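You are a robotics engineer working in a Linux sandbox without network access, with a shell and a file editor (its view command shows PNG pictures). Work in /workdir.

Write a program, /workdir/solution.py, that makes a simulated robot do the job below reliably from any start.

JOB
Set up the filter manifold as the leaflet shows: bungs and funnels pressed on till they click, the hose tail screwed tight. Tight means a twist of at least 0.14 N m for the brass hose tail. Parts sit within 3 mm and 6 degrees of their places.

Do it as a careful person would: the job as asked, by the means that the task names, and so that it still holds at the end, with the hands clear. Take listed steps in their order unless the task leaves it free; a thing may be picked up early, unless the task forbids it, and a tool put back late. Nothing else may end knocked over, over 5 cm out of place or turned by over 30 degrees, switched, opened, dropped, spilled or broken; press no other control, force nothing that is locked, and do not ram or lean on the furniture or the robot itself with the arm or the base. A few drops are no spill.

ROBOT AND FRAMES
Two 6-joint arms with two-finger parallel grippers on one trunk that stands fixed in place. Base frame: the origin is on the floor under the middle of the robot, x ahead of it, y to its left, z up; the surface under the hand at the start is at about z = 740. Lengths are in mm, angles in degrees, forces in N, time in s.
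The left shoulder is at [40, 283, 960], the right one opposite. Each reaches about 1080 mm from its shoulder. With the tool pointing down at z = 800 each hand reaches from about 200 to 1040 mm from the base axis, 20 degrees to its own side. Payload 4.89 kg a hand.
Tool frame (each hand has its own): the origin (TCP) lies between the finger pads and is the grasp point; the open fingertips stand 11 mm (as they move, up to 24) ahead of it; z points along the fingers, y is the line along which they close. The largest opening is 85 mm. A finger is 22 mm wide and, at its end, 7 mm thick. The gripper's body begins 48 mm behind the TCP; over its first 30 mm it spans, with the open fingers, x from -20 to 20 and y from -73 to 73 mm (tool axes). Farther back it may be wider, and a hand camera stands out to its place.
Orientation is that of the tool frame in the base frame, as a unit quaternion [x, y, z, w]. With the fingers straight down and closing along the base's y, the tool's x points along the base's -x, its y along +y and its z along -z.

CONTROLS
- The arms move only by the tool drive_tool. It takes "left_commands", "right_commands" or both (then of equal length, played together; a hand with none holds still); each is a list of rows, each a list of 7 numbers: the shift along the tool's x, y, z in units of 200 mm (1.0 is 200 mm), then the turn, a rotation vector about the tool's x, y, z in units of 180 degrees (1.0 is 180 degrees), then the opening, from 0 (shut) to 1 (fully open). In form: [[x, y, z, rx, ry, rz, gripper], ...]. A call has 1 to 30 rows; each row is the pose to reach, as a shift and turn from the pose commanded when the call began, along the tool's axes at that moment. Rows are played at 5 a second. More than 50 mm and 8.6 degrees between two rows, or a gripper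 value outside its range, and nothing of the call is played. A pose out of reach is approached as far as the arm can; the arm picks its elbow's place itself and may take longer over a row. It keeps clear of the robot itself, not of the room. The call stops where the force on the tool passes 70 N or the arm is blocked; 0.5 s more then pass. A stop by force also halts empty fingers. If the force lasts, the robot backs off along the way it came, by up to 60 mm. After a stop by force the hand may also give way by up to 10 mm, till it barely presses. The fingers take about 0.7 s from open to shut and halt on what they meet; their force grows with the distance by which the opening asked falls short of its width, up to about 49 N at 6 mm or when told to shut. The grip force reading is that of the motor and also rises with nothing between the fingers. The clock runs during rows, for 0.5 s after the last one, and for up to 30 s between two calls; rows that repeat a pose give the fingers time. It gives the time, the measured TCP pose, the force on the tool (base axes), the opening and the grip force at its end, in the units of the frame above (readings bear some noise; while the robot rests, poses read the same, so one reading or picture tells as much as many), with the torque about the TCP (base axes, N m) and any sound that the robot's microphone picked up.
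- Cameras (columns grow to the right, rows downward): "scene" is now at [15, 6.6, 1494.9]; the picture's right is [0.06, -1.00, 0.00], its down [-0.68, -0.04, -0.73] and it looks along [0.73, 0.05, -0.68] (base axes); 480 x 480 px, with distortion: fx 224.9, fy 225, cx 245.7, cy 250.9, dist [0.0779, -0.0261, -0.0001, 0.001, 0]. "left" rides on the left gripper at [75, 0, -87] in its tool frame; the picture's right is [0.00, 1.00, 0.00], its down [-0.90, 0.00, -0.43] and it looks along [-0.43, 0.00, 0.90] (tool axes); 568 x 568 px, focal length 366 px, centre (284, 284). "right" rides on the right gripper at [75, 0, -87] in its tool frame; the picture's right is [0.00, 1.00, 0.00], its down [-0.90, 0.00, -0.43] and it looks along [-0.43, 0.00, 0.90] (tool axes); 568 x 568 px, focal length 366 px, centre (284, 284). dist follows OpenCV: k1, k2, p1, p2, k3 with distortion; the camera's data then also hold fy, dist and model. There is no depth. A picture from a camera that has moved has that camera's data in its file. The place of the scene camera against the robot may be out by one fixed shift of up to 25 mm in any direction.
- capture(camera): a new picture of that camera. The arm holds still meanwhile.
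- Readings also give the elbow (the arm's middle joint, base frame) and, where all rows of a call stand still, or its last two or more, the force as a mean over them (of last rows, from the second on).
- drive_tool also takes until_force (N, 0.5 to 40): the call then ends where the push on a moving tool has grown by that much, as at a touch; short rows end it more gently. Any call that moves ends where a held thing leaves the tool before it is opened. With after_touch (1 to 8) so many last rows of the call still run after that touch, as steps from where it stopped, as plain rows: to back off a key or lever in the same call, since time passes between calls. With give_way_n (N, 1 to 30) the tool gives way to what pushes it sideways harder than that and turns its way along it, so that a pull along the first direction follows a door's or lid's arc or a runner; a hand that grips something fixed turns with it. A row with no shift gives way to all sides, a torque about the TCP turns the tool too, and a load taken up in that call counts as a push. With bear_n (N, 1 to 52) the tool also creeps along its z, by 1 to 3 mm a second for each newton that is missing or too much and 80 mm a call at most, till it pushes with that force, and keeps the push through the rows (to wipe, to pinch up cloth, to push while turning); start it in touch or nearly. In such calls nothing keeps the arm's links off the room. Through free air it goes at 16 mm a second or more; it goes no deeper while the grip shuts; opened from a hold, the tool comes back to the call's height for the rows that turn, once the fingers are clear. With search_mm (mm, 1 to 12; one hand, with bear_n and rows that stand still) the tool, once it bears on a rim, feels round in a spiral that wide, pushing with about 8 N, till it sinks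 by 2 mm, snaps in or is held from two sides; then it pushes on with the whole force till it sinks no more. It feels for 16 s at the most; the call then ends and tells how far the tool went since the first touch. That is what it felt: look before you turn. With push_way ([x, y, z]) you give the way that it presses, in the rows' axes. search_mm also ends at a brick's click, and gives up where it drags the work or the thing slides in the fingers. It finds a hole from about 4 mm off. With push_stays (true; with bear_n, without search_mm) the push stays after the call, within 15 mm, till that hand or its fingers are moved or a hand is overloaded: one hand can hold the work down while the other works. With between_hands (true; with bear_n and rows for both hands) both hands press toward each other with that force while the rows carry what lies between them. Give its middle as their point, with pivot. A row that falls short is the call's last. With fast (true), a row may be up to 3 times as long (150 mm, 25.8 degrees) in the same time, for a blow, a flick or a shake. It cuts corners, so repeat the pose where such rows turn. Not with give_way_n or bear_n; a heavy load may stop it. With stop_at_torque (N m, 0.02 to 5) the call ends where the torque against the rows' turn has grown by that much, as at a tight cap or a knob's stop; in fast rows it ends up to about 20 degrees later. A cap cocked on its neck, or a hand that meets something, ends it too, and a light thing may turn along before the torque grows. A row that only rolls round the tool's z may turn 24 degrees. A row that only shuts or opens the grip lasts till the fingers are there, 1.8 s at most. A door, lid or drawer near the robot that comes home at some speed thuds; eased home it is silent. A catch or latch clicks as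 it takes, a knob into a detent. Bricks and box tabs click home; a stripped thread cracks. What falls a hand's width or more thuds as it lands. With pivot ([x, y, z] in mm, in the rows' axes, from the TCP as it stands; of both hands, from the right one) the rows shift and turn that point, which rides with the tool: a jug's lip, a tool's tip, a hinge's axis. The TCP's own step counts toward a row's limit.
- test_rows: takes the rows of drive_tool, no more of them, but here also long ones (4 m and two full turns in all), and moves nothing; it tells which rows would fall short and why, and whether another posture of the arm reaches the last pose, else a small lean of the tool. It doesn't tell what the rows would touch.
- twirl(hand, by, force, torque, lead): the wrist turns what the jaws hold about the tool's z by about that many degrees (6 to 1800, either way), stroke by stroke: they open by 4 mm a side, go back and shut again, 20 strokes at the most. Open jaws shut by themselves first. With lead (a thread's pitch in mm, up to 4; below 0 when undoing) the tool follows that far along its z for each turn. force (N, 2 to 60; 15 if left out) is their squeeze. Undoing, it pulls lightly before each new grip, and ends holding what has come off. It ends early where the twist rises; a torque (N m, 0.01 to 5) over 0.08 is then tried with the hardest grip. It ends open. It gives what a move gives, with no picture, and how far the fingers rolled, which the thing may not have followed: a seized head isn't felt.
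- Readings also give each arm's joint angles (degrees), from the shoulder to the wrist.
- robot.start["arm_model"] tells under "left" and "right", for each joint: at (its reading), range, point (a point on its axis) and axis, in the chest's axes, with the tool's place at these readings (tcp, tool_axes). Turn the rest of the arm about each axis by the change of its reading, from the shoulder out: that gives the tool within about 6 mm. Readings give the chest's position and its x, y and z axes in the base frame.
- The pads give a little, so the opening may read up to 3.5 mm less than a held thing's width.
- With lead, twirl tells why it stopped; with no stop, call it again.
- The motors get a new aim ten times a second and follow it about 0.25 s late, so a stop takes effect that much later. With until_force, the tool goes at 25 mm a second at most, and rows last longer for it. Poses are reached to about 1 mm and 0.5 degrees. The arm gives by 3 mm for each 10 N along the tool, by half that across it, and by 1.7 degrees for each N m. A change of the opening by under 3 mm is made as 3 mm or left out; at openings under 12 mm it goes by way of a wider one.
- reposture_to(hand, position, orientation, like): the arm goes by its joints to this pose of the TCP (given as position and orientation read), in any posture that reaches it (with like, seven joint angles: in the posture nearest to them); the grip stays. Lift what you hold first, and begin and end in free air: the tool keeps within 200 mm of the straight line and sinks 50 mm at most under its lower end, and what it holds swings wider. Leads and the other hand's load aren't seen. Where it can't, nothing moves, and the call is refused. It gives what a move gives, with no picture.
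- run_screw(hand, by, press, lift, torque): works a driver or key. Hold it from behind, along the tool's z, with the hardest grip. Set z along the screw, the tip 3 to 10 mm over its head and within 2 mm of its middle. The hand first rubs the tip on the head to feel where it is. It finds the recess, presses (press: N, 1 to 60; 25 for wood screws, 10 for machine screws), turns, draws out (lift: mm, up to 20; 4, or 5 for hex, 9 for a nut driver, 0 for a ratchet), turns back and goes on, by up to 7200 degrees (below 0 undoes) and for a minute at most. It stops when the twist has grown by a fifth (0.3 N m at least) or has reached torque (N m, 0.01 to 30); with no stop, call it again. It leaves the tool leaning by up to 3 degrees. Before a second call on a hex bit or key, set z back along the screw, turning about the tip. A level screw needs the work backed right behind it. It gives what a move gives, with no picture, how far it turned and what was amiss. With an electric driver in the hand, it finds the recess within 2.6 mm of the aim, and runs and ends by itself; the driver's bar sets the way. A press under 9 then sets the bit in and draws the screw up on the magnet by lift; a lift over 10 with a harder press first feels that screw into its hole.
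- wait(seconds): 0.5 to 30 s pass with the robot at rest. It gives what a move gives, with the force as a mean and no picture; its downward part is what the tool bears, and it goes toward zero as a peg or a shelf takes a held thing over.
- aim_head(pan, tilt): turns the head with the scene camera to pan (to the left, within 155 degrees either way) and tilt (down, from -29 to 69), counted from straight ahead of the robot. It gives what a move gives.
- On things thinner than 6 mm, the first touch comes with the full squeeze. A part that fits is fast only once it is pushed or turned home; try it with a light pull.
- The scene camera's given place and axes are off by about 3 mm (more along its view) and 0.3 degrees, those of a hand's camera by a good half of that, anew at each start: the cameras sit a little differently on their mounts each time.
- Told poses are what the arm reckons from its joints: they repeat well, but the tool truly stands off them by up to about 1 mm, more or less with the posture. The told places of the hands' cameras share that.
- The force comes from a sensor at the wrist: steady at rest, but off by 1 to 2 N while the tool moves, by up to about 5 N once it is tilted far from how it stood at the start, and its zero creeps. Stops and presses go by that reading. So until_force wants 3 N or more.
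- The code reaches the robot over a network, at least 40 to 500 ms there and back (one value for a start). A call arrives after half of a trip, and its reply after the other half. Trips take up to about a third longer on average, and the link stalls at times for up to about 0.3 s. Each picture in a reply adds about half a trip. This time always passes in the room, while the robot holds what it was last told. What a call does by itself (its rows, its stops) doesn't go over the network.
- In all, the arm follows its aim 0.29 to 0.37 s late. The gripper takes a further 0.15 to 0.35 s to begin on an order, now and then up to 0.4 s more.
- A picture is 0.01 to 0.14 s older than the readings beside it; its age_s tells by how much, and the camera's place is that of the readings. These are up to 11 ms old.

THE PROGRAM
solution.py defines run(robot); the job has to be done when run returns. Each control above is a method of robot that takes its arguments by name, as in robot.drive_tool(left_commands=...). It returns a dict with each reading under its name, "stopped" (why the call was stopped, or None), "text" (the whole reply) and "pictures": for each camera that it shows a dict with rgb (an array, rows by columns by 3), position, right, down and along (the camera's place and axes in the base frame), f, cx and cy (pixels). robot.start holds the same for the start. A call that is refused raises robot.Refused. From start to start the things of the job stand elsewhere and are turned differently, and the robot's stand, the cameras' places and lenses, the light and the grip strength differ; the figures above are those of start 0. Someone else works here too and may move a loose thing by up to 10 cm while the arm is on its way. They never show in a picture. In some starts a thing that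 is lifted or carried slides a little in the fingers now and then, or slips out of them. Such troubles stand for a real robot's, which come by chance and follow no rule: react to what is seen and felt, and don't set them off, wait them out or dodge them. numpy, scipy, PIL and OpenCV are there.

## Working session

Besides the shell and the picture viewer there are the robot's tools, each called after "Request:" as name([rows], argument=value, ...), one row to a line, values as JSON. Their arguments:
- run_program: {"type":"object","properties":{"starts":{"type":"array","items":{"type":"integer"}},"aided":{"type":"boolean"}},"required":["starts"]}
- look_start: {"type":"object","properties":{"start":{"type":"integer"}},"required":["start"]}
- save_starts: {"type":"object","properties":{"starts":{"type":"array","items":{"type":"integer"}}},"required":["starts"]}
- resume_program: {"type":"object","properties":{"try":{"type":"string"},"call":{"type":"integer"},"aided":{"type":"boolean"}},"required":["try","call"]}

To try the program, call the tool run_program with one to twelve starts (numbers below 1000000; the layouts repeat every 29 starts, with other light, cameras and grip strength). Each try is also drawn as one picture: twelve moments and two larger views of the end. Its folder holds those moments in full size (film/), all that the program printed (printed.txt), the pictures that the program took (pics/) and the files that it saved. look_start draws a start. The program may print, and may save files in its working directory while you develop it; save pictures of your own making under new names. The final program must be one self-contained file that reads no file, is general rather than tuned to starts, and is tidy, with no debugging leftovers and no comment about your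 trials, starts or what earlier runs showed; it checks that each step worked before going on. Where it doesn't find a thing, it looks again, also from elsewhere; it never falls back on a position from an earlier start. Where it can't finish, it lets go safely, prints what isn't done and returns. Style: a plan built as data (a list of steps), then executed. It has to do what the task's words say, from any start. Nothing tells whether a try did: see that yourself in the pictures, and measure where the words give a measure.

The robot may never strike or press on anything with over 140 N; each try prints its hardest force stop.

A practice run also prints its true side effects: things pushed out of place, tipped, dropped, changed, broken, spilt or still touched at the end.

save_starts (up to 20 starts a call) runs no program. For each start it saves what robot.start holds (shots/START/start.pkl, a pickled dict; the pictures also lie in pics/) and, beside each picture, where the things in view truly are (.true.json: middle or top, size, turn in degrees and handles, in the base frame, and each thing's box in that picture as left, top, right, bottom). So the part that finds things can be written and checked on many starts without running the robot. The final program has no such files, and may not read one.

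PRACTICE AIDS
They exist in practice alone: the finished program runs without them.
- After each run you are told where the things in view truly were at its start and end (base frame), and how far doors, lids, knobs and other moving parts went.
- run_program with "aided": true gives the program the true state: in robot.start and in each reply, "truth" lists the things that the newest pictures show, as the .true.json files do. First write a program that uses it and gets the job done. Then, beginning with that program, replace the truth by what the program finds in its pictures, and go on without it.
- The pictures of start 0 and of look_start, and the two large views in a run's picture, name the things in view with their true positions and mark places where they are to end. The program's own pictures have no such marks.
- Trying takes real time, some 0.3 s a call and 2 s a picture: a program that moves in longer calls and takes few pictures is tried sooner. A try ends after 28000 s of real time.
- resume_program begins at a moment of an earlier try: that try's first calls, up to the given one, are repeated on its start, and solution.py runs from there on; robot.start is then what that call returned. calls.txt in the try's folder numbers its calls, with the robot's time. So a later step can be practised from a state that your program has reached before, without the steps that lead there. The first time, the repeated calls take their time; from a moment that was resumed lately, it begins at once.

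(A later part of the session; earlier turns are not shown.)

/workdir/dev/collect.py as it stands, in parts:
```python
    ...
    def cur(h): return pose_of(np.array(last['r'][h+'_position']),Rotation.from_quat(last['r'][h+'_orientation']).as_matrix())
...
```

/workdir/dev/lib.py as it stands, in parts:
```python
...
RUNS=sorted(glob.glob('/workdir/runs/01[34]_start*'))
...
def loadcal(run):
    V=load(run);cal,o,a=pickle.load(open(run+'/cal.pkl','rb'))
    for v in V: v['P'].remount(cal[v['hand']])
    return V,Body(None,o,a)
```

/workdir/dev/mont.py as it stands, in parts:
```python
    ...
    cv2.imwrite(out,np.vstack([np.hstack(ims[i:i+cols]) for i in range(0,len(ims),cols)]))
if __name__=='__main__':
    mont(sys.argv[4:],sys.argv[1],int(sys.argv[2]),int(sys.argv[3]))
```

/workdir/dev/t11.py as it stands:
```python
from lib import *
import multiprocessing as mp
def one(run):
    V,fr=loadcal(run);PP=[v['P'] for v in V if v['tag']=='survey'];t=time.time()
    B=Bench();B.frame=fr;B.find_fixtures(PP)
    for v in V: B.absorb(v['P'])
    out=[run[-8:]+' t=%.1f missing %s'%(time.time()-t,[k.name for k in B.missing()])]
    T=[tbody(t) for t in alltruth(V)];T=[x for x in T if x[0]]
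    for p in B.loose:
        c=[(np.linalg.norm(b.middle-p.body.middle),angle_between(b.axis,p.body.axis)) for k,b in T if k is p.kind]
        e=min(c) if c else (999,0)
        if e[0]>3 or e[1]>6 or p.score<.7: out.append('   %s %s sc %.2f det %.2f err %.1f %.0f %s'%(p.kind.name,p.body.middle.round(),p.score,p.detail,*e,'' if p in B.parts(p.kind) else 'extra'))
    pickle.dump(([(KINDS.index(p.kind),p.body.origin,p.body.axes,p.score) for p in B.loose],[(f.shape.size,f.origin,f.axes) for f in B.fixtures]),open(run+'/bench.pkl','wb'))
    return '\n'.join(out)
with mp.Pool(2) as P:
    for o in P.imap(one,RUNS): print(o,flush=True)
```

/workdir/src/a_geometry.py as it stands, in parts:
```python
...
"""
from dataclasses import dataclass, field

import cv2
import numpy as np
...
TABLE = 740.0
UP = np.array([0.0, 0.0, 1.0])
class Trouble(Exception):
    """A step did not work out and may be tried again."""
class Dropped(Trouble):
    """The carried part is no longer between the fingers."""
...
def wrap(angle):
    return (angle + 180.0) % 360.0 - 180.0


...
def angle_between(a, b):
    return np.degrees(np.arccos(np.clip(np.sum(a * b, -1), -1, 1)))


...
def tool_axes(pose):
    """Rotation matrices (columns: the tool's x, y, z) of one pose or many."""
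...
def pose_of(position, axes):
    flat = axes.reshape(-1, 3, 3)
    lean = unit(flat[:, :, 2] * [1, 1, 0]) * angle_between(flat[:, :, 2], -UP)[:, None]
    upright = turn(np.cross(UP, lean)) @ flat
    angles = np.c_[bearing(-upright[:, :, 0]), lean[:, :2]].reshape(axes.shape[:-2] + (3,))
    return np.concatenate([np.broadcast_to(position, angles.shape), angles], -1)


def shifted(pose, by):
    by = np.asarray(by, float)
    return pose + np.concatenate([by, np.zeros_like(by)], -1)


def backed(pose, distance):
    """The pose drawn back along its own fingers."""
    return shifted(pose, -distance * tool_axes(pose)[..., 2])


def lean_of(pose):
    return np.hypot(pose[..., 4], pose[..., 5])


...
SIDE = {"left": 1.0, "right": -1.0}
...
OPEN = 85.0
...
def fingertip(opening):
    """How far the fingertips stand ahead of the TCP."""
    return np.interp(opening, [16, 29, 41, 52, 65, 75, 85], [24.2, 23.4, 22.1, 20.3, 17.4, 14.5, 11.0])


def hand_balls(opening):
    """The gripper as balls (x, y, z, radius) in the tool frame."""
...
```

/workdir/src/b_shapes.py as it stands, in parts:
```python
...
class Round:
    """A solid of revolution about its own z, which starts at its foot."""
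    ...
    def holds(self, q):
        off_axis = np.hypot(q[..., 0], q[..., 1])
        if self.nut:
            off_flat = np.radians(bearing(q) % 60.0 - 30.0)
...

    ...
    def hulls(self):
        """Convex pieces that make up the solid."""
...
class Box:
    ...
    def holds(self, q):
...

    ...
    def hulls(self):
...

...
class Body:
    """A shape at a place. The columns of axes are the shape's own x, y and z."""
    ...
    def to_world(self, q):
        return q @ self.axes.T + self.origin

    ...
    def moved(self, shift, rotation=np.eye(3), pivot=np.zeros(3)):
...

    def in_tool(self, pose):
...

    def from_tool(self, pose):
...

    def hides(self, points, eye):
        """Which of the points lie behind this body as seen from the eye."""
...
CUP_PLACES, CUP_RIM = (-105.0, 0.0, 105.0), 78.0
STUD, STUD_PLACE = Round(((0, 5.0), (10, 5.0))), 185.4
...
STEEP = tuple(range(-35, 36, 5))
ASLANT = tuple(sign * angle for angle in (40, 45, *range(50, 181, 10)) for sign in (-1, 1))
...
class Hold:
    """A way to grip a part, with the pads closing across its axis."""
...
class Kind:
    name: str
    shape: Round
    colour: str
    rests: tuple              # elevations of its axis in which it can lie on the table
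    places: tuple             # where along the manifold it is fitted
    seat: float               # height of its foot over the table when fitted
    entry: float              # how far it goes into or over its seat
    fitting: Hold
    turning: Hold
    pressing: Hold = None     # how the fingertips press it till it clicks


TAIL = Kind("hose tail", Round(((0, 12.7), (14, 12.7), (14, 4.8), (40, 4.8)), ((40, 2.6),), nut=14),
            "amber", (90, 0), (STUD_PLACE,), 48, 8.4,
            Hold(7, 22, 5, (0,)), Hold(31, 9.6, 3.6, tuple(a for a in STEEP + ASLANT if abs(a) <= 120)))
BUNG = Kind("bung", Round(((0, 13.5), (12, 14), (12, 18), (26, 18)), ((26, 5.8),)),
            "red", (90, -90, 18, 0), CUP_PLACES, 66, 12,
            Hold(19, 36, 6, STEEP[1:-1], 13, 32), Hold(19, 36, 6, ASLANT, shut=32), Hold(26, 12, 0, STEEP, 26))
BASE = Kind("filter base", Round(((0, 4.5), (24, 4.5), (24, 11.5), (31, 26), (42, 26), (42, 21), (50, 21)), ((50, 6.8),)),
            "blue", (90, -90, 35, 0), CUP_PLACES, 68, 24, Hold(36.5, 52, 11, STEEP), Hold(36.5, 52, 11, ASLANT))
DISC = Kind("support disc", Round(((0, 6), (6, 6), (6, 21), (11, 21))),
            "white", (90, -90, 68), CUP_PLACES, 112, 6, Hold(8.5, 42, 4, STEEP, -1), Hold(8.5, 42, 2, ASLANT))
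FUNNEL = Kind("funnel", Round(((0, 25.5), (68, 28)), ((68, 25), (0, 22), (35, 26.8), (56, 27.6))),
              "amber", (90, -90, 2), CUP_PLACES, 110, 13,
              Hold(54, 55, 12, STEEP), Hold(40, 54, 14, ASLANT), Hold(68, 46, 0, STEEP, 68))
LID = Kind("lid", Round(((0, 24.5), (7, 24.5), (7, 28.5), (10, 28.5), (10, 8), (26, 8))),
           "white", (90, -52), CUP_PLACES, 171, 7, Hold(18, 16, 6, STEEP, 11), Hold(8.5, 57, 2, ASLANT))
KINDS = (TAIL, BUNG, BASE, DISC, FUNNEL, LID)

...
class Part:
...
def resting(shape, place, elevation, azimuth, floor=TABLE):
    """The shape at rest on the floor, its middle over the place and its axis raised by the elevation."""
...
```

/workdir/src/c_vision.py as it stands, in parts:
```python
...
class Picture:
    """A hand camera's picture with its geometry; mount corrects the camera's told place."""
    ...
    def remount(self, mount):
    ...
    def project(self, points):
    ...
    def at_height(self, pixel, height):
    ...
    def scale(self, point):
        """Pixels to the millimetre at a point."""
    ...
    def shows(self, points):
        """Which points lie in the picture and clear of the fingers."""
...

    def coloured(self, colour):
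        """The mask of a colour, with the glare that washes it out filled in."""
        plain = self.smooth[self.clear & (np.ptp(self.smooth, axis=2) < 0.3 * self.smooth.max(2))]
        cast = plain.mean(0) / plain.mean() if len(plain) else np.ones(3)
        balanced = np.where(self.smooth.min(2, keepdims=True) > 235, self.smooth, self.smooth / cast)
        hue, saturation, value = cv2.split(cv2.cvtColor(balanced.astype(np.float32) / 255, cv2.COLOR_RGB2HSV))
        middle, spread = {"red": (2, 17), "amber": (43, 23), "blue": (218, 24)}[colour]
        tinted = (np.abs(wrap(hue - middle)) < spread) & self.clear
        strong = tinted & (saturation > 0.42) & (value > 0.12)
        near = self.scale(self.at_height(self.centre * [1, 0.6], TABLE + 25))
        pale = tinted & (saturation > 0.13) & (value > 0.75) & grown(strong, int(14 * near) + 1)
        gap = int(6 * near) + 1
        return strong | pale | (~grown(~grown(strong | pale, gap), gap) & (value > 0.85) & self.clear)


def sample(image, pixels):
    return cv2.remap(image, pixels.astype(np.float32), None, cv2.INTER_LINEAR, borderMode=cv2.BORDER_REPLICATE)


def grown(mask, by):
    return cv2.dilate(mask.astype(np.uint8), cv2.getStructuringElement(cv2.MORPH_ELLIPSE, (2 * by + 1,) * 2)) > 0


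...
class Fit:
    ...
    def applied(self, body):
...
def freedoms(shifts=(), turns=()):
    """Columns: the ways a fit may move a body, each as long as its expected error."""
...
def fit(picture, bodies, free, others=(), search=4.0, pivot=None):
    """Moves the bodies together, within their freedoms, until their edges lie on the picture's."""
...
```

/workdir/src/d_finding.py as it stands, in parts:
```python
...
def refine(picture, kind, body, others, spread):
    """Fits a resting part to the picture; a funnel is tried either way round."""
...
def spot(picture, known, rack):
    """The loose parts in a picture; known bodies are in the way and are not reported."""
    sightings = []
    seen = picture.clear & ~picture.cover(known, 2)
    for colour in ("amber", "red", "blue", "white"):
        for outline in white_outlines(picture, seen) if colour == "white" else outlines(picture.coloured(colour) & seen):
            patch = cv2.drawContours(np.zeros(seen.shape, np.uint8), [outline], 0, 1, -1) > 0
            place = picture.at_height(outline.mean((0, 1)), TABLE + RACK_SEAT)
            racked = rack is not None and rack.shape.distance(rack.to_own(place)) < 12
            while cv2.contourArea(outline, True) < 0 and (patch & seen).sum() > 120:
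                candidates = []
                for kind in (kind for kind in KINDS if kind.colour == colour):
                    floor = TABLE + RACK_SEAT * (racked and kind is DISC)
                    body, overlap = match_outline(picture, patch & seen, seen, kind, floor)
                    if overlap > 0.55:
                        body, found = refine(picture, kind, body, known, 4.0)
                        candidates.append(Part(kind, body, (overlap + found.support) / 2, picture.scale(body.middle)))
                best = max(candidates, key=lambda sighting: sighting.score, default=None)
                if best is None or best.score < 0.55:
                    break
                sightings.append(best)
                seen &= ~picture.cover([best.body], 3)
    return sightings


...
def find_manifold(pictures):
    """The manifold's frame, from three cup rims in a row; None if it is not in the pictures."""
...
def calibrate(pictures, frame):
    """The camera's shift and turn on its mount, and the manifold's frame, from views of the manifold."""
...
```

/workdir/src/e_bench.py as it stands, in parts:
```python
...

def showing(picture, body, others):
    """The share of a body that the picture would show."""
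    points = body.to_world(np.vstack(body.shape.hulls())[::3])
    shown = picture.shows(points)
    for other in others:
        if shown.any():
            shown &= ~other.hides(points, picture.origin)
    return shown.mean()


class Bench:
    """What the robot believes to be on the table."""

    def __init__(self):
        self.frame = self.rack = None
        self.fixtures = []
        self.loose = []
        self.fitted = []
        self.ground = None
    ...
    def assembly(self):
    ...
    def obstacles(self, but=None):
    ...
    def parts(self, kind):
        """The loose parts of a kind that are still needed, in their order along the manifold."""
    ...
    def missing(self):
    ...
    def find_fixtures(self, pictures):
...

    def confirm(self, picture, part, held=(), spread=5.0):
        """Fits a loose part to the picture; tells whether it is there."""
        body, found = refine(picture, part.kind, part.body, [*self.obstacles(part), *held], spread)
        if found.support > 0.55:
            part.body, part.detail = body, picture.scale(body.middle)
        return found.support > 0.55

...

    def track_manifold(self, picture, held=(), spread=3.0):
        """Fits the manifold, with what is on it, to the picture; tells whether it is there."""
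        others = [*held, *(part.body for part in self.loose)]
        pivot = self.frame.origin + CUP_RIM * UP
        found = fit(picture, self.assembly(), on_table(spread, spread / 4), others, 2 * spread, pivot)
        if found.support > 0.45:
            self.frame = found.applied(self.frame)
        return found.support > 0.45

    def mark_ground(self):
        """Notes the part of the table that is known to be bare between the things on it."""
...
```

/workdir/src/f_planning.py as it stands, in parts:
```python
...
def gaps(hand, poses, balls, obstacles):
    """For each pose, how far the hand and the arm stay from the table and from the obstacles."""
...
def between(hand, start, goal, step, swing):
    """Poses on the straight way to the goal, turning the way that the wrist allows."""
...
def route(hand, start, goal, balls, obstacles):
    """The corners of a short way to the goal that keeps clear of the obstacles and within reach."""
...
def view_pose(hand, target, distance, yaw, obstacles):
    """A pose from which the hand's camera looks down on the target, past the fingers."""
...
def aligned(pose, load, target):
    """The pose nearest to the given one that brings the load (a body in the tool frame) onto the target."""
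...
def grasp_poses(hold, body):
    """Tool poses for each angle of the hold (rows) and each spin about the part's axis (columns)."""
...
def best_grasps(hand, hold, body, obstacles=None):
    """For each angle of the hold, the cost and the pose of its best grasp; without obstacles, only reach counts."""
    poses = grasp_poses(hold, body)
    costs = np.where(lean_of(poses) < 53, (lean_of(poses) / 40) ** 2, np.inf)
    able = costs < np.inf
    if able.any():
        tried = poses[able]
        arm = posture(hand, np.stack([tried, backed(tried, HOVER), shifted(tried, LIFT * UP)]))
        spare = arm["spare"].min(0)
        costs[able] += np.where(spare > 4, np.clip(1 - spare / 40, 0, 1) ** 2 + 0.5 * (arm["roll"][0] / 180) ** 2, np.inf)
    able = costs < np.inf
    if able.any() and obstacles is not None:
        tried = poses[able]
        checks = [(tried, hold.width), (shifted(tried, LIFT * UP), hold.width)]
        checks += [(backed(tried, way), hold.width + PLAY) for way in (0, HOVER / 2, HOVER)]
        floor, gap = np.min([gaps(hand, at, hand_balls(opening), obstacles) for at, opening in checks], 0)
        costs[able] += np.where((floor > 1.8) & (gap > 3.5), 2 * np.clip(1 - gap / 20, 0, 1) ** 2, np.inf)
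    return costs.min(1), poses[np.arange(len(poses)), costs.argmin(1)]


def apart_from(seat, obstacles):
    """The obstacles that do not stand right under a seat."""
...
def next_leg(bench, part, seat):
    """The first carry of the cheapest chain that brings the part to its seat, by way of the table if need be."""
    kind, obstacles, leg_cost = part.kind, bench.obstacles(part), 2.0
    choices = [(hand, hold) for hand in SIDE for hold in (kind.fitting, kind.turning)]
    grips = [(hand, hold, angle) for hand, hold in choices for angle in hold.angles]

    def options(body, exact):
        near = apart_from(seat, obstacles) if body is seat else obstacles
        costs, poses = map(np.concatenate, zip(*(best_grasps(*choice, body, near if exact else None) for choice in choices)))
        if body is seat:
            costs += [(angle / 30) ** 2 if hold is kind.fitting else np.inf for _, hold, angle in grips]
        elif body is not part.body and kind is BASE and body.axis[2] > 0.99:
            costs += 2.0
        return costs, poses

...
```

View /workdir/tmp/m.png

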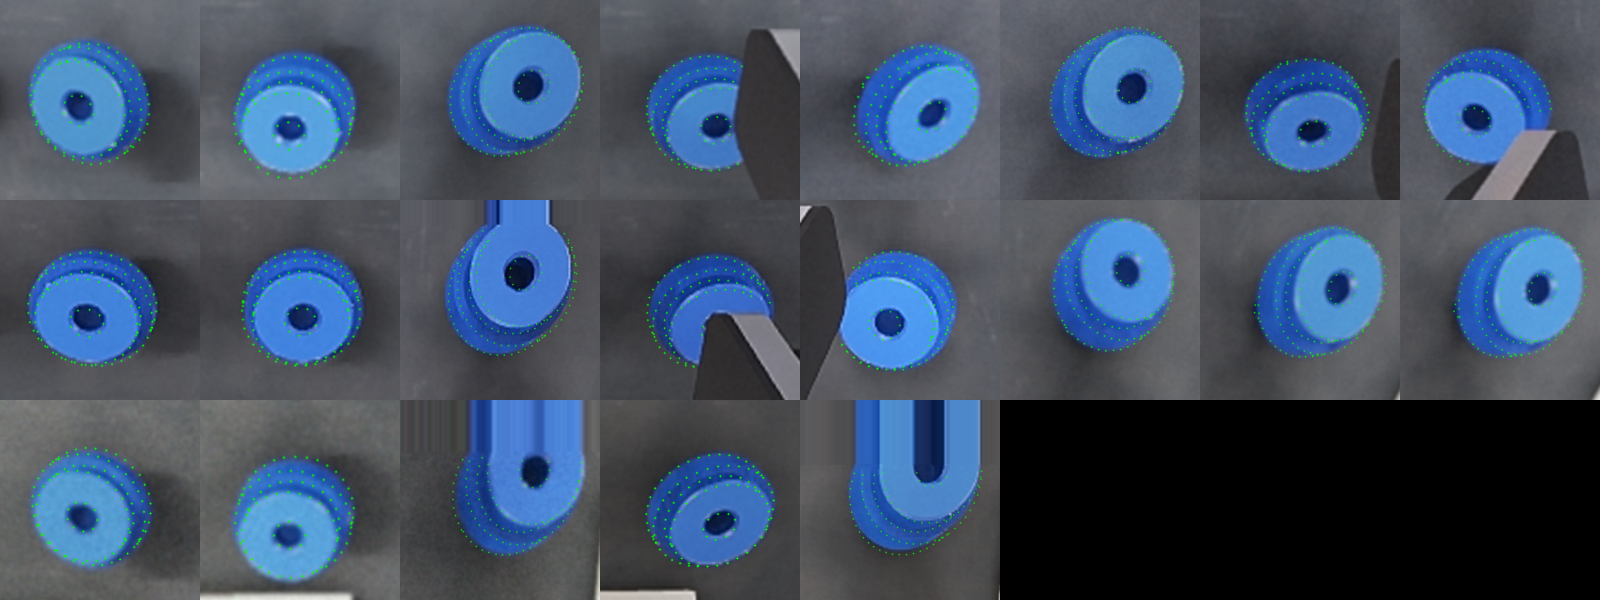

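```bash
cd /workdir && python3 - <<'E'
p='src/c_vision.py';s=open(p).read()
i=s.index("    def coloured(self, colour):");j=s.index("def sample(")
s=s[:i]+'''    @cached_property
    def colours(self):
        """A mask for each colour of part, with the glare that washes it out filled in."""
        plain = self.smooth[self.clear & (np.ptp(self.smooth, axis=2) < 0.3 * self.smooth.max(2))]
        cast = plain.mean(0) / plain.mean() if len(plain) else np.ones(3)
        balanced = np.where(self.smooth.min(2, keepdims=True) > 235, self.smooth, self.smooth / cast)
        hue, saturation, value = cv2.split(cv2.cvtColor(balanced.astype(np.float32) / 255, cv2.COLOR_RGB2HSV))
        near = self.scale(self.at_height(self.centre * [1, 0.6], TABLE + 25))
        masks = {"white": (saturation < 0.25) & (value > 0.45) & self.clear}
        for colour, middle, spread in (("red", 2, 17), ("amber", 43, 23), ("blue", 218, 24)):
            tinted = (np.abs(wrap(hue - middle)) < spread) & self.clear
            strong = tinted & (saturation > 0.42) & (value > 0.12)
            mask = strong | tinted & (saturation > 0.13) & (value > 0.75) & grown(strong, 14 * near + 1)
            masks[colour] = mask | ~grown(~grown(mask, 6 * near + 1), 6 * near + 1) & (value > 0.85) & self.clear
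        return masks


'''+s[j:]
s=s.replace('''    return cv2.dilate(mask.astype(np.uint8), cv2.getStructuringElement(cv2.MORPH_ELLIPSE, (2 * by + 1,) * 2)) > 0''',
'''    return cv2.distanceTransform((mask == 0).astype(np.uint8), cv2.DIST_L2, 5) <= by + 0.3''')
open(p,'w').write(s)
p='src/d_finding.py';s=open(p).read()
s=s.replace("picture.coloured(colour)","picture.colours[colour]")
open(p,'w').write(s)
p='src/a_geometry.py';s=open(p).read()
s=s.replace("from dataclasses import dataclass, field\n","from dataclasses import dataclass, field\nfrom functools import cached_property\n")
open(p,'w').write(s)
p='src/e_bench.py';s=open(p).read()
i=s.index("def showing(");j=s.index("class Bench:")
s=s[:i]+'''def showing(picture, kind, body, others):
    """The share of a part that the picture would show, and how much of that has the part's colour."""
    points = body.to_world(np.vstack(body.shape.hulls())[::3] * [0.8, 0.8, 0.9] + 0.05 * body.shape.length * UP)
    shown = picture.shows(points)
    for other in others:
        if shown.any():
            shown &= ~other.hides(points, picture.origin)
    columns, rows = picture.project(points[shown]).round().astype(int).T
    return shown.mean(), picture.colours[kind.colour][rows, columns].sum() / max(shown.sum(), 1)


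'''+s[j:]
i=s.index("    def confirm(");j=s.index("    def track_manifold(")
s=s[:i]+'''    def confirm(self, picture, part, held=()):
        """Fits a loose part to the picture; tells whether it is there."""
        others = [*self.obstacles(part), *held]
        body, found = refine(picture, part.kind, part.body, others, 5.0)
        there = found.support > 0.4 and showing(picture, part.kind, body, others)[1] > 0.7
        if there:
            part.body, part.detail = body, picture.scale(body.middle)
        return there

    def absorb(self, picture, held=()):
        """Brings the list of loose parts in line with a picture."""
        for part in list(self.loose):
            if (picture.scale(part.body.middle) > 0.8 * min(part.detail, 1.5)
                    and showing(picture, part.kind, part.body, [*self.obstacles(part), *held])[0] > 0.7
                    and not self.confirm(picture, part, held)):
                self.loose.remove(part)
        solid = [*self.assembly(), *held]
        for new in spot(picture, solid + [part.body for part in self.loose], self.rack):
            if new.score > 0.6 and showing(picture, new.kind, new.body, solid)[0] > 0.8:
                rivals = [part for part in self.loose if np.linalg.norm(part.body.middle - new.body.middle) < 30]
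                if all(new.score > rival.score for rival in rivals):
                    self.loose = [part for part in self.loose if part not in rivals] + [new]

'''+s[j:]
open(p,'w').write(s)
E
cat > src/g_arm.py <<'E'


# ---------------------------------------------------------------- driving an arm

def give(pose, force):
    """How far the commanded pose must lie beyond the tool for it to push with this force."""
    along = tool_axes(pose)[:, 2]
    return 0.3 * force + 0.17 * along * (along @ force)


class Arm:
    """One arm with its gripper and camera; aim is the pose last commanded, from which rows count."""

    def __init__(self, robot, hand):
        self.robot, self.hand = robot, hand
        self.mount = np.zeros(6)
        self.zero = np.zeros(3)
        self.clicked = False
        self.hold = self.load = self.looks = None
        self.read(robot.start)
        self.aim, self.asked = self.pose, min(self.opening, OPEN)

    def read(self, reply):
        axes = Rotation.from_quat(reply[self.hand + "_orientation"]).as_matrix()
        self.pose = pose_of(np.array(reply[self.hand + "_position"], float), axes)
        self.opening = reply[self.hand + "_opening"]
        self.force = np.array(reply[self.hand + "_wrist_force"], float) - self.zero
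        self.clicked |= "snap" in str(reply.get("heard"))
        self.stopped = reply.get("stopped")

    def tare(self):
        self.zero, self.force = self.zero + self.force, np.zeros(3)

    def held(self):
        return [] if self.load is None else [self.load.from_tool(self.pose)]

    def balls(self):
        balls = hand_balls(max(self.opening, self.asked))
        if self.load is None:
            return balls
        points = self.load.to_world(np.vstack(self.load.shape.hulls())[::3])
        return np.vstack([balls, np.c_[points, np.ones(len(points))]])

    def picture(self):
        return Picture(self.robot.capture(camera=self.hand)["pictures"][self.hand], self.pose, self.opening, self.mount)

    def play(self, poses, **options):
        """Plays the poses as rows; tells whether they ran to their end."""
        for first in range(0, len(poses), 22):
            some, axes = np.array(poses[first:first + 22]), tool_axes(self.aim)
            turns = Rotation.from_matrix(axes.T @ tool_axes(some)).as_rotvec(degrees=True)
            rows = np.c_[(some[:, :3] - self.aim[:3]) @ axes / 200, turns / 180, [self.asked / OPEN] * len(some)]
            self.read(self.robot.drive_tool(**{self.hand + "_commands": rows.tolist()}, **options))
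            self.aim = self.pose if self.stopped else some[-1]
            if self.load is not None and self.opening < 0.7 * self.hold.width:
                raise Dropped("the part has left the fingers")
            if self.stopped:
                return False
        return True

    def follow(self, corners, **options):
        """Goes straight from corner to corner through free air; tells whether nothing stopped it."""
        poses = []
        for start, goal in zip([self.aim, *corners], corners):
            poses += [*poses[-1:], *between(self.hand, start, goal, 45.0, 7.5)]
        if not self.play(poses, **options):
            return False
        error = self.pose - self.aim
        error[3] = wrap(error[3])
        self.aim = self.aim + error * (1.0 if np.abs(error).max() > 1.5 else 0.5)
        return np.abs(error).max() < 8

    def move(self, *corners, **options):
        if not self.follow(corners, **options):
            raise Trouble(f"the {self.hand} arm was held up on its way")

    def settle(self, pose):
        """Goes to a pose close by as exactly as the arm can."""
        for _ in range(3):
            if np.linalg.norm((self.pose - pose)[:3]) > 0.4 or np.abs(wrap(self.pose - pose)[3:]).max() > 0.4:
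                self.move(pose)

    def feel(self, goal, force):
        """Goes toward the goal until it touches something; tells whether it did."""
        return not self.play(between(self.hand, self.aim, goal, 5.0, 2.0), until_force=force)

    def set_opening(self, opening):
        self.asked = min(opening, OPEN)
        self.play([self.aim] * 3)

    def let_go(self):
        width, self.load = self.hold.width, None
        self.set_opening(width + PLAY)

    def relax(self):
        """Takes the push off the tool without lifting it."""
        for _ in range(3):
            if np.linalg.norm(self.force) > 4:
                self.play(between(self.hand, self.aim, shifted(self.aim, 0.9 * give(self.pose, self.force)), 20.0, 5.0))

    def push(self, forces):
        """Presses straight down, harder and harder, until something clicks."""
        for force in forces:
            for _ in range(2):
                if not self.clicked and self.force[2] < force - 4:
                    goal = shifted(self.aim, give(self.pose, (self.force[2] - force) * UP))
                    self.play([*between(self.hand, self.aim, goal, 3.0, 2.0), goal])
        self.relax()

    def bear(self, force, **options):
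        """Creeps straight down until it pushes with that force."""
        self.play([self.aim] * 5, bear_n=force, push_way=(-UP @ tool_axes(self.aim)).tolist(), **options)
        self.aim = shifted(self.pose, -give(self.pose, self.force))

    def twirl(self, by, **options):
        self.load = None
        self.read(self.robot.twirl(hand=self.hand, by=by, **options))
        self.aim, self.asked = self.pose, min(self.opening, OPEN)

    def watch_load(self, picture, others=()):
        """Follows the held part in the fingers: it has slid as far as it has moved in the camera's pictures."""
        x, y, z = tool_axes(self.pose).T
        before = (self.looks or self.load).from_tool(self.pose)
        found = fit(picture, [before], freedoms([3 * x, 3 * z, 0.4 * y], [5 * y, x]), others, 7.0,
                    before.to_world(self.hold.height * UP))
        if found.support < 0.35:
            raise Trouble("the part does not sit in the fingers as it should")
        if self.looks and (np.linalg.norm(found.change[:3]) > 0.7 or np.linalg.norm(found.change[3:]) > 1.5):
            self.load = found.applied(self.held()[0]).in_tool(self.pose)
        elif self.looks:
            return
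        self.looks = found.applied(before).in_tool(self.pose)
E
cat > src/h_job.py <<'E'


# ---------------------------------------------------------------- the job

class Job:
    def __init__(self, robot):
        self.arms = {hand: Arm(robot, hand) for hand in SIDE}
        self.bench = Bench()

    # ---- getting about and looking

    def travel(self, arm, goal):
        arm.move(*route(arm.hand, arm.aim, goal, arm.balls(), self.bench.obstacles()))

    def park(self, arm):
        home = np.array([380.0, 640.0 * SIDE[arm.hand], 1080.0, 0.0, 0.0, 0.0])
        if np.linalg.norm(arm.pose[:3] - home[:3]) > 20:
            self.travel(arm, home)

    def take(self, hand):
        """The arm to work with, once the other one is out of its way."""
        for other in self.arms.values():
            if other.hand != hand:
                self.park(other)
        return self.arms[hand]

    def view(self, hand, target, distance, yaw=0.0):
        arm = self.take(hand)
        arm.asked = OPEN
        self.travel(arm, view_pose(hand, np.array(target, float), distance, yaw, self.bench.obstacles()))
        return arm.picture()

    def overview(self, offset=0.0, yaw=0.0):
        """Pictures of the whole table by both hands."""
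        for hand, outer, inner in (("left", 500, 240), ("right", -280, -20)):
            for x, y in ((650, outer), (920, outer), (920, inner), (650, inner)):
                yield hand, self.view(hand, (x - offset, y + offset * SIDE[hand], TABLE), 430, yaw * SIDE[hand])

    def survey(self):
        bench, pictures = self.bench, []
        for offset, yaw in ((0, 0), (60, -45)):
            if bench.frame is None:
                pictures += self.overview(offset, yaw)
                bench.frame = find_manifold([picture for _, picture in pictures])
        if bench.frame is None:
            raise Trouble("the manifold is not to be seen")
        bench.find_fixtures([picture for _, picture in pictures])
        for hand in ("right", "left"):
            close = [self.view(hand, bench.frame.origin + 60 * UP, 290, yaw) for yaw in (-90, 0, 90)]
            self.arms[hand].mount, bench.frame = calibrate(close, bench.frame)
            pictures += [(hand, picture) for picture in close]
        for hand, picture in pictures:
            picture.remount(self.arms[hand].mount)
            bench.absorb(picture)
        self.search(KINDS)
        bench.mark_ground()

    def search(self, kinds):
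        """Looks over the table from new places for as long as parts of these kinds are missing."""
        for offset, yaw in ((60, -45), (-40, 45)):
            views = self.overview(offset, yaw)
            while set(kinds) & set(self.bench.missing()) and (view := next(views, None)):
                self.bench.absorb(view[1])

    # ---- handling

    def pick(self, arm, part, leg):
        bench, plan = self.bench, part.body
        arm.asked, arm.hold = min(leg.hold.width + PLAY, OPEN), leg.hold
        self.travel(arm, backed(leg.pick, HOVER))
        picture = arm.picture()
        bench.absorb(picture)
        if part not in bench.loose or not bench.confirm(picture, part) or angle_between(part.body.axis, plan.axis) > 15:
            raise Trouble(f"the {part.kind.name} is not where it was")
        grasp = plan.in_tool(leg.pick)
        pose = aligned(leg.pick, grasp, part.body)
        arm.move(backed(pose, HOVER))
        arm.tare()
        if arm.feel(pose, 8) and np.linalg.norm((arm.pose - pose)[:3]) > 3:
            raise Trouble(f"the fingers met something on the way to the {part.kind.name}")
        if not bench.confirm(arm.picture(), part):
            raise Trouble(f"the {part.kind.name} is not between the fingers")
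        arm.settle(aligned(pose, grasp, part.body))
        arm.set_opening(leg.hold.shut)
        if abs(arm.opening - leg.hold.width + 1) > 4.5:
            raise Trouble(f"the fingers closed on {arm.opening:.0f} mm, not on the {part.kind.name}")
        bench.loose.remove(part)
        load = part.body.in_tool(arm.pose)
        arm.load, arm.looks = load.moved(load.to_world(leg.hold.height * UP) * [0, -1, 0]), None
        arm.watch_load(arm.picture(), bench.obstacles())
        arm.move(shifted(arm.aim, LIFT * UP))

    def withdraw(self, arm):
        arm.let_go()
        arm.move(backed(arm.aim, HOVER))

    def set_down(self, arm, kind, leg):
        self.travel(arm, shifted(leg.put, LIFT * UP))
        picture = arm.picture()
        arm.watch_load(picture)
        pose = aligned(leg.put, arm.load, leg.goal)
        arm.move(shifted(pose, 12 * UP))
        arm.tare()
        arm.feel(shifted(pose, -8 * UP), 4)
        arm.relax()
        self.bench.loose.append(Part(kind, leg.goal))
        self.withdraw(arm)
        self.bench.absorb(arm.picture())

    def insert(self, arm, kind, place, leg):
        bench = self.bench
        self.travel(arm, shifted(leg.put, (kind.entry + 18) * UP))
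        for _ in range(3):
            picture = arm.picture()
            arm.watch_load(picture)
            if not bench.track_manifold(picture, arm.held()):
                raise Trouble("the manifold is not where it was")
            pose = aligned(leg.put, arm.load, bench.seat(kind, place))
            arm.settle(shifted(pose, (kind.entry + 5) * UP))
            arm.tare()
            arm.feel(shifted(pose, -4 * UP), 7)
            slack = 6.5 if kind is TAIL else 2.5
            if arm.pose[2] - pose[2] > slack:
                arm.bear(9, search_mm=5)
                arm.relax()
            if arm.pose[2] - pose[2] < slack:
                return
            arm.move(shifted(arm.pose, (pose[2] - arm.pose[2] + kind.entry + 18) * UP))
        raise Trouble(f"the {kind.name} does not go in")

    def screw(self, arm):
        arm.bear(6)
        for _ in range(3):
            arm.twirl(1440, lead=1.5, force=20, torque=0.3)
            if "torque" in str(arm.stopped):
                return
        raise Trouble("the hose tail does not get tight")

    def press(self, kind, place):
        """Presses a part home with the fingertips."""
        seat, hold = self.bench.seat(kind, place), kind.pressing
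        others = apart_from(seat, self.bench.obstacles())
        options = [(cost + abs(angle) / 10, hand, pose) for hand in SIDE
                   for angle, cost, pose in zip(hold.angles, *best_grasps(hand, hold, seat, others))]
        cost, hand, pose = min(options, key=lambda option: option[0])
        if cost == np.inf:
            raise Trouble(f"neither hand can press the {kind.name}")
        x, _, z = tool_axes(pose).T
        edge = pose[:3] + fingertip(hold.width) * z - 11 * np.sign(x[2].round(2)) * x
        pose = shifted(pose, seat.to_world(hold.height * UP) - edge)
        arm = self.take(hand)
        arm.asked = hold.width
        self.travel(arm, shifted(pose, 20 * UP))
        arm.tare()
        arm.clicked = False
        arm.feel(shifted(pose, -5 * UP), 5)
        arm.push((25, 40, 52, 62))
        arm.move(shifted(arm.pose, 10 * UP), backed(shifted(arm.pose, 10 * UP), HOVER))
        return arm

    def install(self, kind, place):
        bench = self.bench
        while (kind, place) not in bench.fitted:
            self.search([kind])
            if not bench.parts(kind):
                raise Trouble(f"no {kind.name} is to be seen")
            part = bench.parts(kind)[0]
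            leg = next_leg(bench, part, bench.seat(kind, place))
            arm = self.take(leg.hand)
            self.pick(arm, part, leg)
            if not leg.final:
                self.set_down(arm, kind, leg)
                continue
            arm.clicked = False
            self.insert(arm, kind, place, leg)
            if kind is TAIL:
                self.screw(arm)
            if kind is FUNNEL:
                arm.push((20, 32))
            bench.fitted.append((kind, place))
            self.withdraw(arm)
            if kind.pressing and not arm.clicked:
                arm = self.press(kind, place)
            bench.track_manifold(arm.picture())

    def finish(self):
        for arm in self.arms.values():
            self.park(arm)


PLAN = [("finding the manifold and the parts", Job.survey, ()),
        *((f"{kind.name} {number}", Job.install, (kind, place))
          for kind in KINDS for number, place in enumerate(kind.places, 1)),
        ("clearing the hands", Job.finish, ())]


def run(robot):
    job = Job(robot)
    for name, step, arguments in PLAN:
        step(job, *arguments)
E
cd dev && OMP_NUM_THREADS=1 timeout 570 python3 t11.py | grep -v "hose tail"
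cat > t13.py <<'E'
from lib import *
import multiprocessing as mp
def bench(run):
    cal,o,a=pickle.load(open(run+'/cal.pkl','rb'));L,F=pickle.load(open(run+'/bench.pkl','rb'))
    B=Bench();B.frame=Body(None,o,a);B.loose=[Part(KINDS[k],Body(KINDS[k].shape,o,a),s) for k,o,a,s in L];B.fixtures=[Body(Box(s),o,a) for s,o,a in F];B.mark_ground();return B
def one(run):
    B=bench(run);out=[];t=time.time();cur={h:np.array([380,640*SIDE[h],1080,0,0,0.]) for h in SIDE}
    for kind in KINDS:
        for place in kind.places:
            s=kind.name[:2].upper()+':'
            try:
                for n in range(6):
                    part=B.parts(kind)[0];leg=next_leg(B,part,B.seat(kind,place));h=leg.hand
                    s+='%s%d/%d '%(h[0],lean_of(leg.pick),lean_of(leg.put))
                    route(h,cur[h],backed(leg.pick,70),hand_balls(leg.hold.width+22),B.obstacles())
                    B.loose.remove(part);load=part.body.in_tool(leg.pick);pts=load.to_world(np.vstack(load.shape.hulls())[::3])
                    r=route(h,shifted(leg.pick,45*UP),shifted(leg.put,(kind.entry+18 if leg.final else 45)*UP),np.vstack([hand_balls(leg.hold.width),np.c_[pts,np.ones(len(pts))]]),B.obstacles())
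                    cur[h]=backed(leg.put,70)
                    if leg.final: break
                    B.loose.append(Part(kind,leg.goal))
            except Exception as e: s+='!!'+repr(e)+str(part.body.middle.round());B.loose=[p for p in B.loose if p is not part]
            B.fitted.append((kind,place));out.append(s)
    return run[-8:]+' %.0fs '%(time.time()-t)+''.join(out)
if __name__=='__main__':
  with mp.Pool(2) as P:
    for o in P.imap(one,RUNS): print(o,flush=True)
E
OMP_NUM_THREADS=1 timeout 400 python3 t13.py
```

```text
_start29 t=5.0 missing []
   support disc [934. 407. 776.] sc 0.77 det 0.82 err 4.1 0 
   lid [ 777. -203.  753.] sc 0.70 det 1.05 err 1.6 0 
_start30 t=5.1 missing []
_start31 t=5.5 missing []
   filter base [699. 490. 765.] sc 0.82 det 0.88 err 3.2 0 
_start32 t=5.5 missing []
   lid [ 907. -188.  753.] sc 0.78 det 0.79 err 3.0 0 
_start33 t=4.9 missing []
   lid [ 978. -204.  753.] sc 0.78 det 0.77 err 3.1 0 
_start34 t=5.8 missing []
_start36 t=5.5 missing []
_start39 t=6.1 missing []
   lid [ 944. -270.  753.] sc 0.77 det 0.86 err 3.1 0 
_start41 t=5.0 missing []
   funnel [1002. -323.  767.] sc 0.84 det 0.82 err 3.6 3 
_start42 t=4.7 missing []
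_start44 t=5.5 missing []
_start47 t=5.0 missing []
_start49 t=5.8 missing []
_start50 t=5.1 missing []
_start51 t=5.5 missing []
   bung [500. 406. 753.] sc 0.87 det 0.96 err 3.2 0 
   lid [ 848. -211.  753.] sc 0.85 det 1.00 err 3.2 0 
_start55 t=6.2 missing []
_start29 5s HO:!!Trouble('no grip brings the hose tail to its place')[732. -89. 751.]BU:l0/0 BU:l4/5 BU:l9/9 FI:l0/0 FI:l4/5 FI:l25/25 SU:l0/0 SU:l4/5 SU:l9/9 FU:r42/45 l0/0 FU:r39/50 l4/5 FU:r39/50 l15/15 LI:l15/15 LI:r25/25 LI:r15/15 
_start30 7s HO:!!Trouble('no grip brings the hose tail to its place')[ 615. -199.  751.]BU:l0/0 BU:l0/0 BU:r0/0 FI:l0/0 FI:l0/0 FI:l0/0 SU:l0/0 SU:l0/0 SU:l0/0 FU:r10/1 l52/34 FU:r52/34 FU:r42/45 r0/0 LI:l0/0 LI:r0/0 LI:r0/0 
_start31 7s HO:!!Trouble('no grip brings the hose tail to its place')[ 744. -256.  751.]BU:l0/0 BU:l4/5 BU:r4/4 FI:l0/0 FI:r0/0 FI:l0/0 SU:l0/0 SU:l0/0 SU:l0/0 FU:r39/50 l0/0 FU:r1/1 l52/34 FU:r43/45 l0/0 LI:l4/4 LI:l4/5 LI:r0/0 
_start32 4s HO:!!Trouble('no grip brings the hose tail to its place')[931.   2. 751.]BU:l0/0 BU:l0/0 BU:l0/0 FI:l9/9 FI:l0/0 FI:l9/9 SU:l0/0 SU:l0/0 SU:l0/0 FU:l38/50 l0/0 FU:r1/1 l52/34 FU:!!Trouble('no grip brings the funnel to its place')[1023.  -82.  767.]LI:l0/0 LI:l4/4 LI:r20/20 
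_start33 7s HO:!!Trouble('no grip brings the hose tail to its place')[601.  11. 751.]BU:l4/4 BU:l0/0 BU:l0/0 FI:l0/0 FI:l0/0 FI:l0/0 SU:l0/0 SU:l0/0 SU:l0/0 FU:r1/1 l52/34 FU:l10/1 l52/34 FU:r52/34 LI:l0/0 LI:r9/9 LI:r0/0 
_start34 7s HO:!!Trouble('no grip brings the hose tail to its place')[ 642. -209.  751.]BU:l0/0 BU:l0/0 BU:r0/0 FI:l0/0 FI:l0/0 FI:l4/4 SU:l0/0 SU:l0/0 SU:l0/0 FU:r38/49 l0/0 FU:r52/34 FU:r39/50 r0/0 LI:r9/9 LI:r0/0 LI:r0/0 
_start36 5s HO:!!Trouble('no grip brings the hose tail to its place')[ 913. -308.  751.]BU:l0/0 BU:l0/0 BU:l20/20 FI:l0/0 FI:l0/0 FI:l4/5 SU:l0/0 SU:l0/0 SU:l9/9 FU:r2/1 l52/34 FU:r43/45 l0/0 FU:r2/1 l52/34 LI:l0/0 LI:l4/5 LI:r15/15 
_start39 5s HO:!!Trouble('no grip brings the hose tail to its place')[759.  73. 751.]BU:l0/0 BU:l4/4 BU:r9/9 FI:l0/0 FI:l4/4 FI:r9/9 SU:l0/0 SU:l4/4 SU:l9/9 FU:r10/1 l52/34 FU:r37/50 l9/9 FU:r52/34 LI:l4/4 LI:r25/25 LI:r15/15 
_start41 6s HO:!!Trouble('no grip brings the hose tail to its place')[615.  -6. 751.]BU:r0/0 BU:r0/0 BU:l0/0 FI:l9/9 FI:l20/20 FI:l0/0 SU:l4/4 SU:l0/0 SU:l0/0 FU:r2/1 r15/12 r52/34 FU:r42/45 r0/0 FU:l52/34 LI:r0/0 LI:r0/0 LI:r9/9 
_start42 5s HO:!!Trouble('no grip brings the hose tail to its place')[ 794. -122.  751.]BU:l0/0 BU:l9/9 BU:l0/0 FI:l0/0 FI:l4/4 FI:l0/0 SU:l0/0 SU:l0/0 SU:l0/0 FU:r39/50 l0/0 FU:r12/12 l52/34 FU:l43/45 l4/4 LI:l20/20 LI:l25/25 LI:l4/4 
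_start44 8s HO:!!Trouble('no grip brings the hose tail to its place')[ 589. -123.  751.]BU:r0/0 BU:l0/0 BU:l0/0 FI:l0/0 FI:l0/0 FI:l0/0 SU:l0/0 SU:l0/0 SU:l0/0 FU:l39/49 l42/45 r0/0 FU:r52/34 FU:l0/0 LI:r0/0 LI:r0/0 LI:l0/0 
_start47 7s HO:!!Trouble('no grip brings the hose tail to its place')[ 883. -137.  751.]BU:l0/0 BU:l0/0 BU:l0/0 FI:l4/4 FI:l0/0 FI:l0/0 SU:l0/0 SU:l0/0 SU:l0/0 FU:l39/50 l0/0 FU:r42/45 l0/0 FU:r2/1 l52/34 LI:l0/0 LI:l0/0 LI:l0/0 
_start49 7s HO:!!Trouble('no grip brings the hose tail to its place')[778.  -7. 751.]BU:l0/0 BU:l0/0 BU:l0/0 FI:l0/0 FI:l0/0 FI:l0/0 SU:l0/0 SU:l0/0 SU:l0/0 FU:l39/50 l0/0 FU:r42/45 l0/0 FU:r52/34 LI:l0/0 LI:l9/9 LI:l0/0 
_start50 7s HO:!!Trouble('no grip brings the hose tail to its place')[532. -52. 751.]BU:l0/0 BU:l0/0 BU:l4/4 FI:l0/0 FI:l0/0 FI:l0/0 SU:l0/0 SU:l0/0 SU:l0/0 FU:l1/1 l52/34 FU:r10/1 l52/34 FU:r2/10 l52/34 LI:l0/0 LI:l0/0 LI:r4/4 
_start51 8s HO:!!Trouble('no grip brings the hose tail to its place')[544. 238. 751.]BU:l0/0 BU:l0/0 BU:l0/0 FI:l0/0 FI:l0/0 FI:l0/0 SU:l0/0 SU:l0/0 SU:l0/0 FU:l2/1 r52/34 FU:r42/45 r1/1 l52/34 FU:l0/0 LI:l0/0 LI:r4/5 LI:r0/0 
_start55 7s HO:!!Trouble('no grip brings the hose tail to its place')[590.  86. 751.]BU:l0/0 BU:l0/0 BU:l0/0 FI:l0/0 FI:l0/0 FI:l0/0 SU:l0/0 SU:l0/0 SU:l0/0 FU:l52/34 FU:r42/45 l0/0 FU:r52/34 LI:l0/0 LI:r4/4 LI:l0/0 
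```

```bash
cd /workdir && python3 - <<'E'
p='src/b_shapes.py';s=open(p).read()
s=s.replace('''    fitting: Hold
    turning: Hold
''','''    holds: tuple              # the first one is for fitting it, the others are for turning it over
''')
i=s.index("TAIL = Kind(");j=s.index("KINDS = ")
s=s[:i]+'''TAIL = Kind("hose tail", Round(((0, 12.7), (14, 12.7), (14, 4.8), (40, 4.8)), ((40, 2.6),), nut=14),
            "amber", (90, 0), (STUD_PLACE,), 48, 8.4,
            (Hold(7, 22, 5, (0,)), Hold(31, 9.6, 3.6, tuple(a for a in STEEP + ASLANT if abs(a) <= 120))))
BUNG = Kind("bung", Round(((0, 13.5), (12, 14), (12, 18), (26, 18)), ((26, 5.8),)),
            "red", (90, -90, 18, 0), CUP_PLACES, 66, 12,
            (Hold(19, 36, 6, STEEP[1:-1], 13, 32), Hold(19, 36, 6, ASLANT, shut=32)), Hold(26, 12, 0, STEEP, 26))
BASE = Kind("filter base", Round(((0, 4.5), (24, 4.5), (24, 11.5), (31, 26), (42, 26), (42, 21), (50, 21)), ((50, 6.8),)),
            "blue", (90, -90, 35, 0), CUP_PLACES, 68, 24, (Hold(36.5, 52, 11, STEEP), Hold(36.5, 52, 11, ASLANT)))
DISC = Kind("support disc", Round(((0, 6), (6, 6), (6, 21), (11, 21))),
            "white", (90, -90, 68), CUP_PLACES, 112, 6, (Hold(8.5, 42, 4, STEEP, -1), Hold(8.5, 42, 2, ASLANT)))
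FUNNEL = Kind("funnel", Round(((0, 25.5), (68, 28)), ((68, 25), (0, 22), (35, 26.8), (56, 27.6))),
              "amber", (90, -90, 2), CUP_PLACES, 110, 13,
              (Hold(50, 55, 14, STEEP), Hold(40, 54, 14, ASLANT), Hold(36, 54, 5, ASLANT)), Hold(68, 46, 0, STEEP, 68))
LID = Kind("lid", Round(((0, 24.5), (7, 24.5), (7, 28.5), (10, 28.5), (10, 8), (26, 8))),
           "white", (90, -52), CUP_PLACES, 171, 7, (Hold(18, 16, 6, STEEP, 11), Hold(8.5, 57, 2, ASLANT)))
'''+s[j:]
open(p,'w').write(s)
p='src/f_planning.py';s=open(p).read()
s=s.replace("for hold in (kind.fitting, kind.turning)]","for hold in kind.holds]").replace("if hold is kind.fitting else","if hold is kind.holds[0] else")
s=s.replace("(lean_of(poses) / 40) ** 2, np.inf)","(lean_of(poses) / 40) ** 2 + 1 / (1 + hold.bite), np.inf)")
open(p,'w').write(s)
E
cat > dev/t14.py <<'E'
from t13 import *
B=bench(RUNS[4]);p=B.parts(TAIL)[0];print(p.body.origin,p.body.axes)
for body,obs in((p.body,B.obstacles(p)),(resting(TAIL.shape,(600,-80),90,0),B.obstacles(p)),(B.seat(TAIL,STUD_PLACE),apart_from(B.seat(TAIL,STUD_PLACE),B.obstacles(p)))):
  for h in TAIL.holds:
    print(dict((a,round(c,1)) for a,c in zip(h.angles,best_grasps('right',h,body,obs)[0].tolist()) if c<99))
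    P=grasp_poses(h,body)[0];print(gaps('right',P,hand_balls(h.width),obs)) if len(P)==6 else 0
E
cd dev; python3 t14.py
```

```text
[595.92  -8.69 751.  ] [[ 0.   -0.97  0.25]
 [ 0.    0.25  0.97]
 [-1.    0.    0.  ]]
{}
(array([-51.37, -57.61, -80.15, -80.15, -57.61, -51.37]), array([-39.08, -39.08, -39.08, -39.08, -39.08, -39.08]))
{-50: 2.6, 50: 2.9, -60: 1.8, 60: 2.1, -70: 0.5, 70: 0.8, -80: 0.4, 80: 0.6, -90: 0.3, 90: 0.5, -100: 0.3, 100: 0.5, -110: 0.5, 110: 0.7, -120: 0.8, 120: 1.0}
{}
(array([1.6, 1.6, 1.6, 1.6, 1.6, 1.6]), array([35.98, 21.  , 21.25, 35.98, 21.  , 21.25]))
{-35: 1.0, -30: 0.8, -25: 0.6, -20: 0.5, -15: 0.4, -10: 0.3, -5: 0.2, 0: 0.2, 5: 0.2, 10: 0.3, 15: 0.4, 20: 0.5, 25: 0.6, 30: 0.8, 35: 1.0, -40: 1.2, 40: 1.2, -45: 1.5, 45: 1.5, -50: 1.8, 50: 1.8}
{0: 0.8}
(array([49.6, 49.6, 49.6, 49.6, 49.6, 49.6]), array([8.8, 7.3, 8.8, 8.8, 7.3, 8.8]))
{-35: 1.0, -30: 0.8, -25: 0.6, -20: 0.5, -15: 0.4, -10: 0.3, -5: 0.2, 0: 0.2, 5: 0.2, 10: 0.3, 15: 0.4, 20: 0.5, 25: 0.6, 30: 0.8, 35: 1.0, -40: 1.2, 40: 1.2, -45: 1.5, 45: 1.5, -50: 1.8, 50: 1.8}
```

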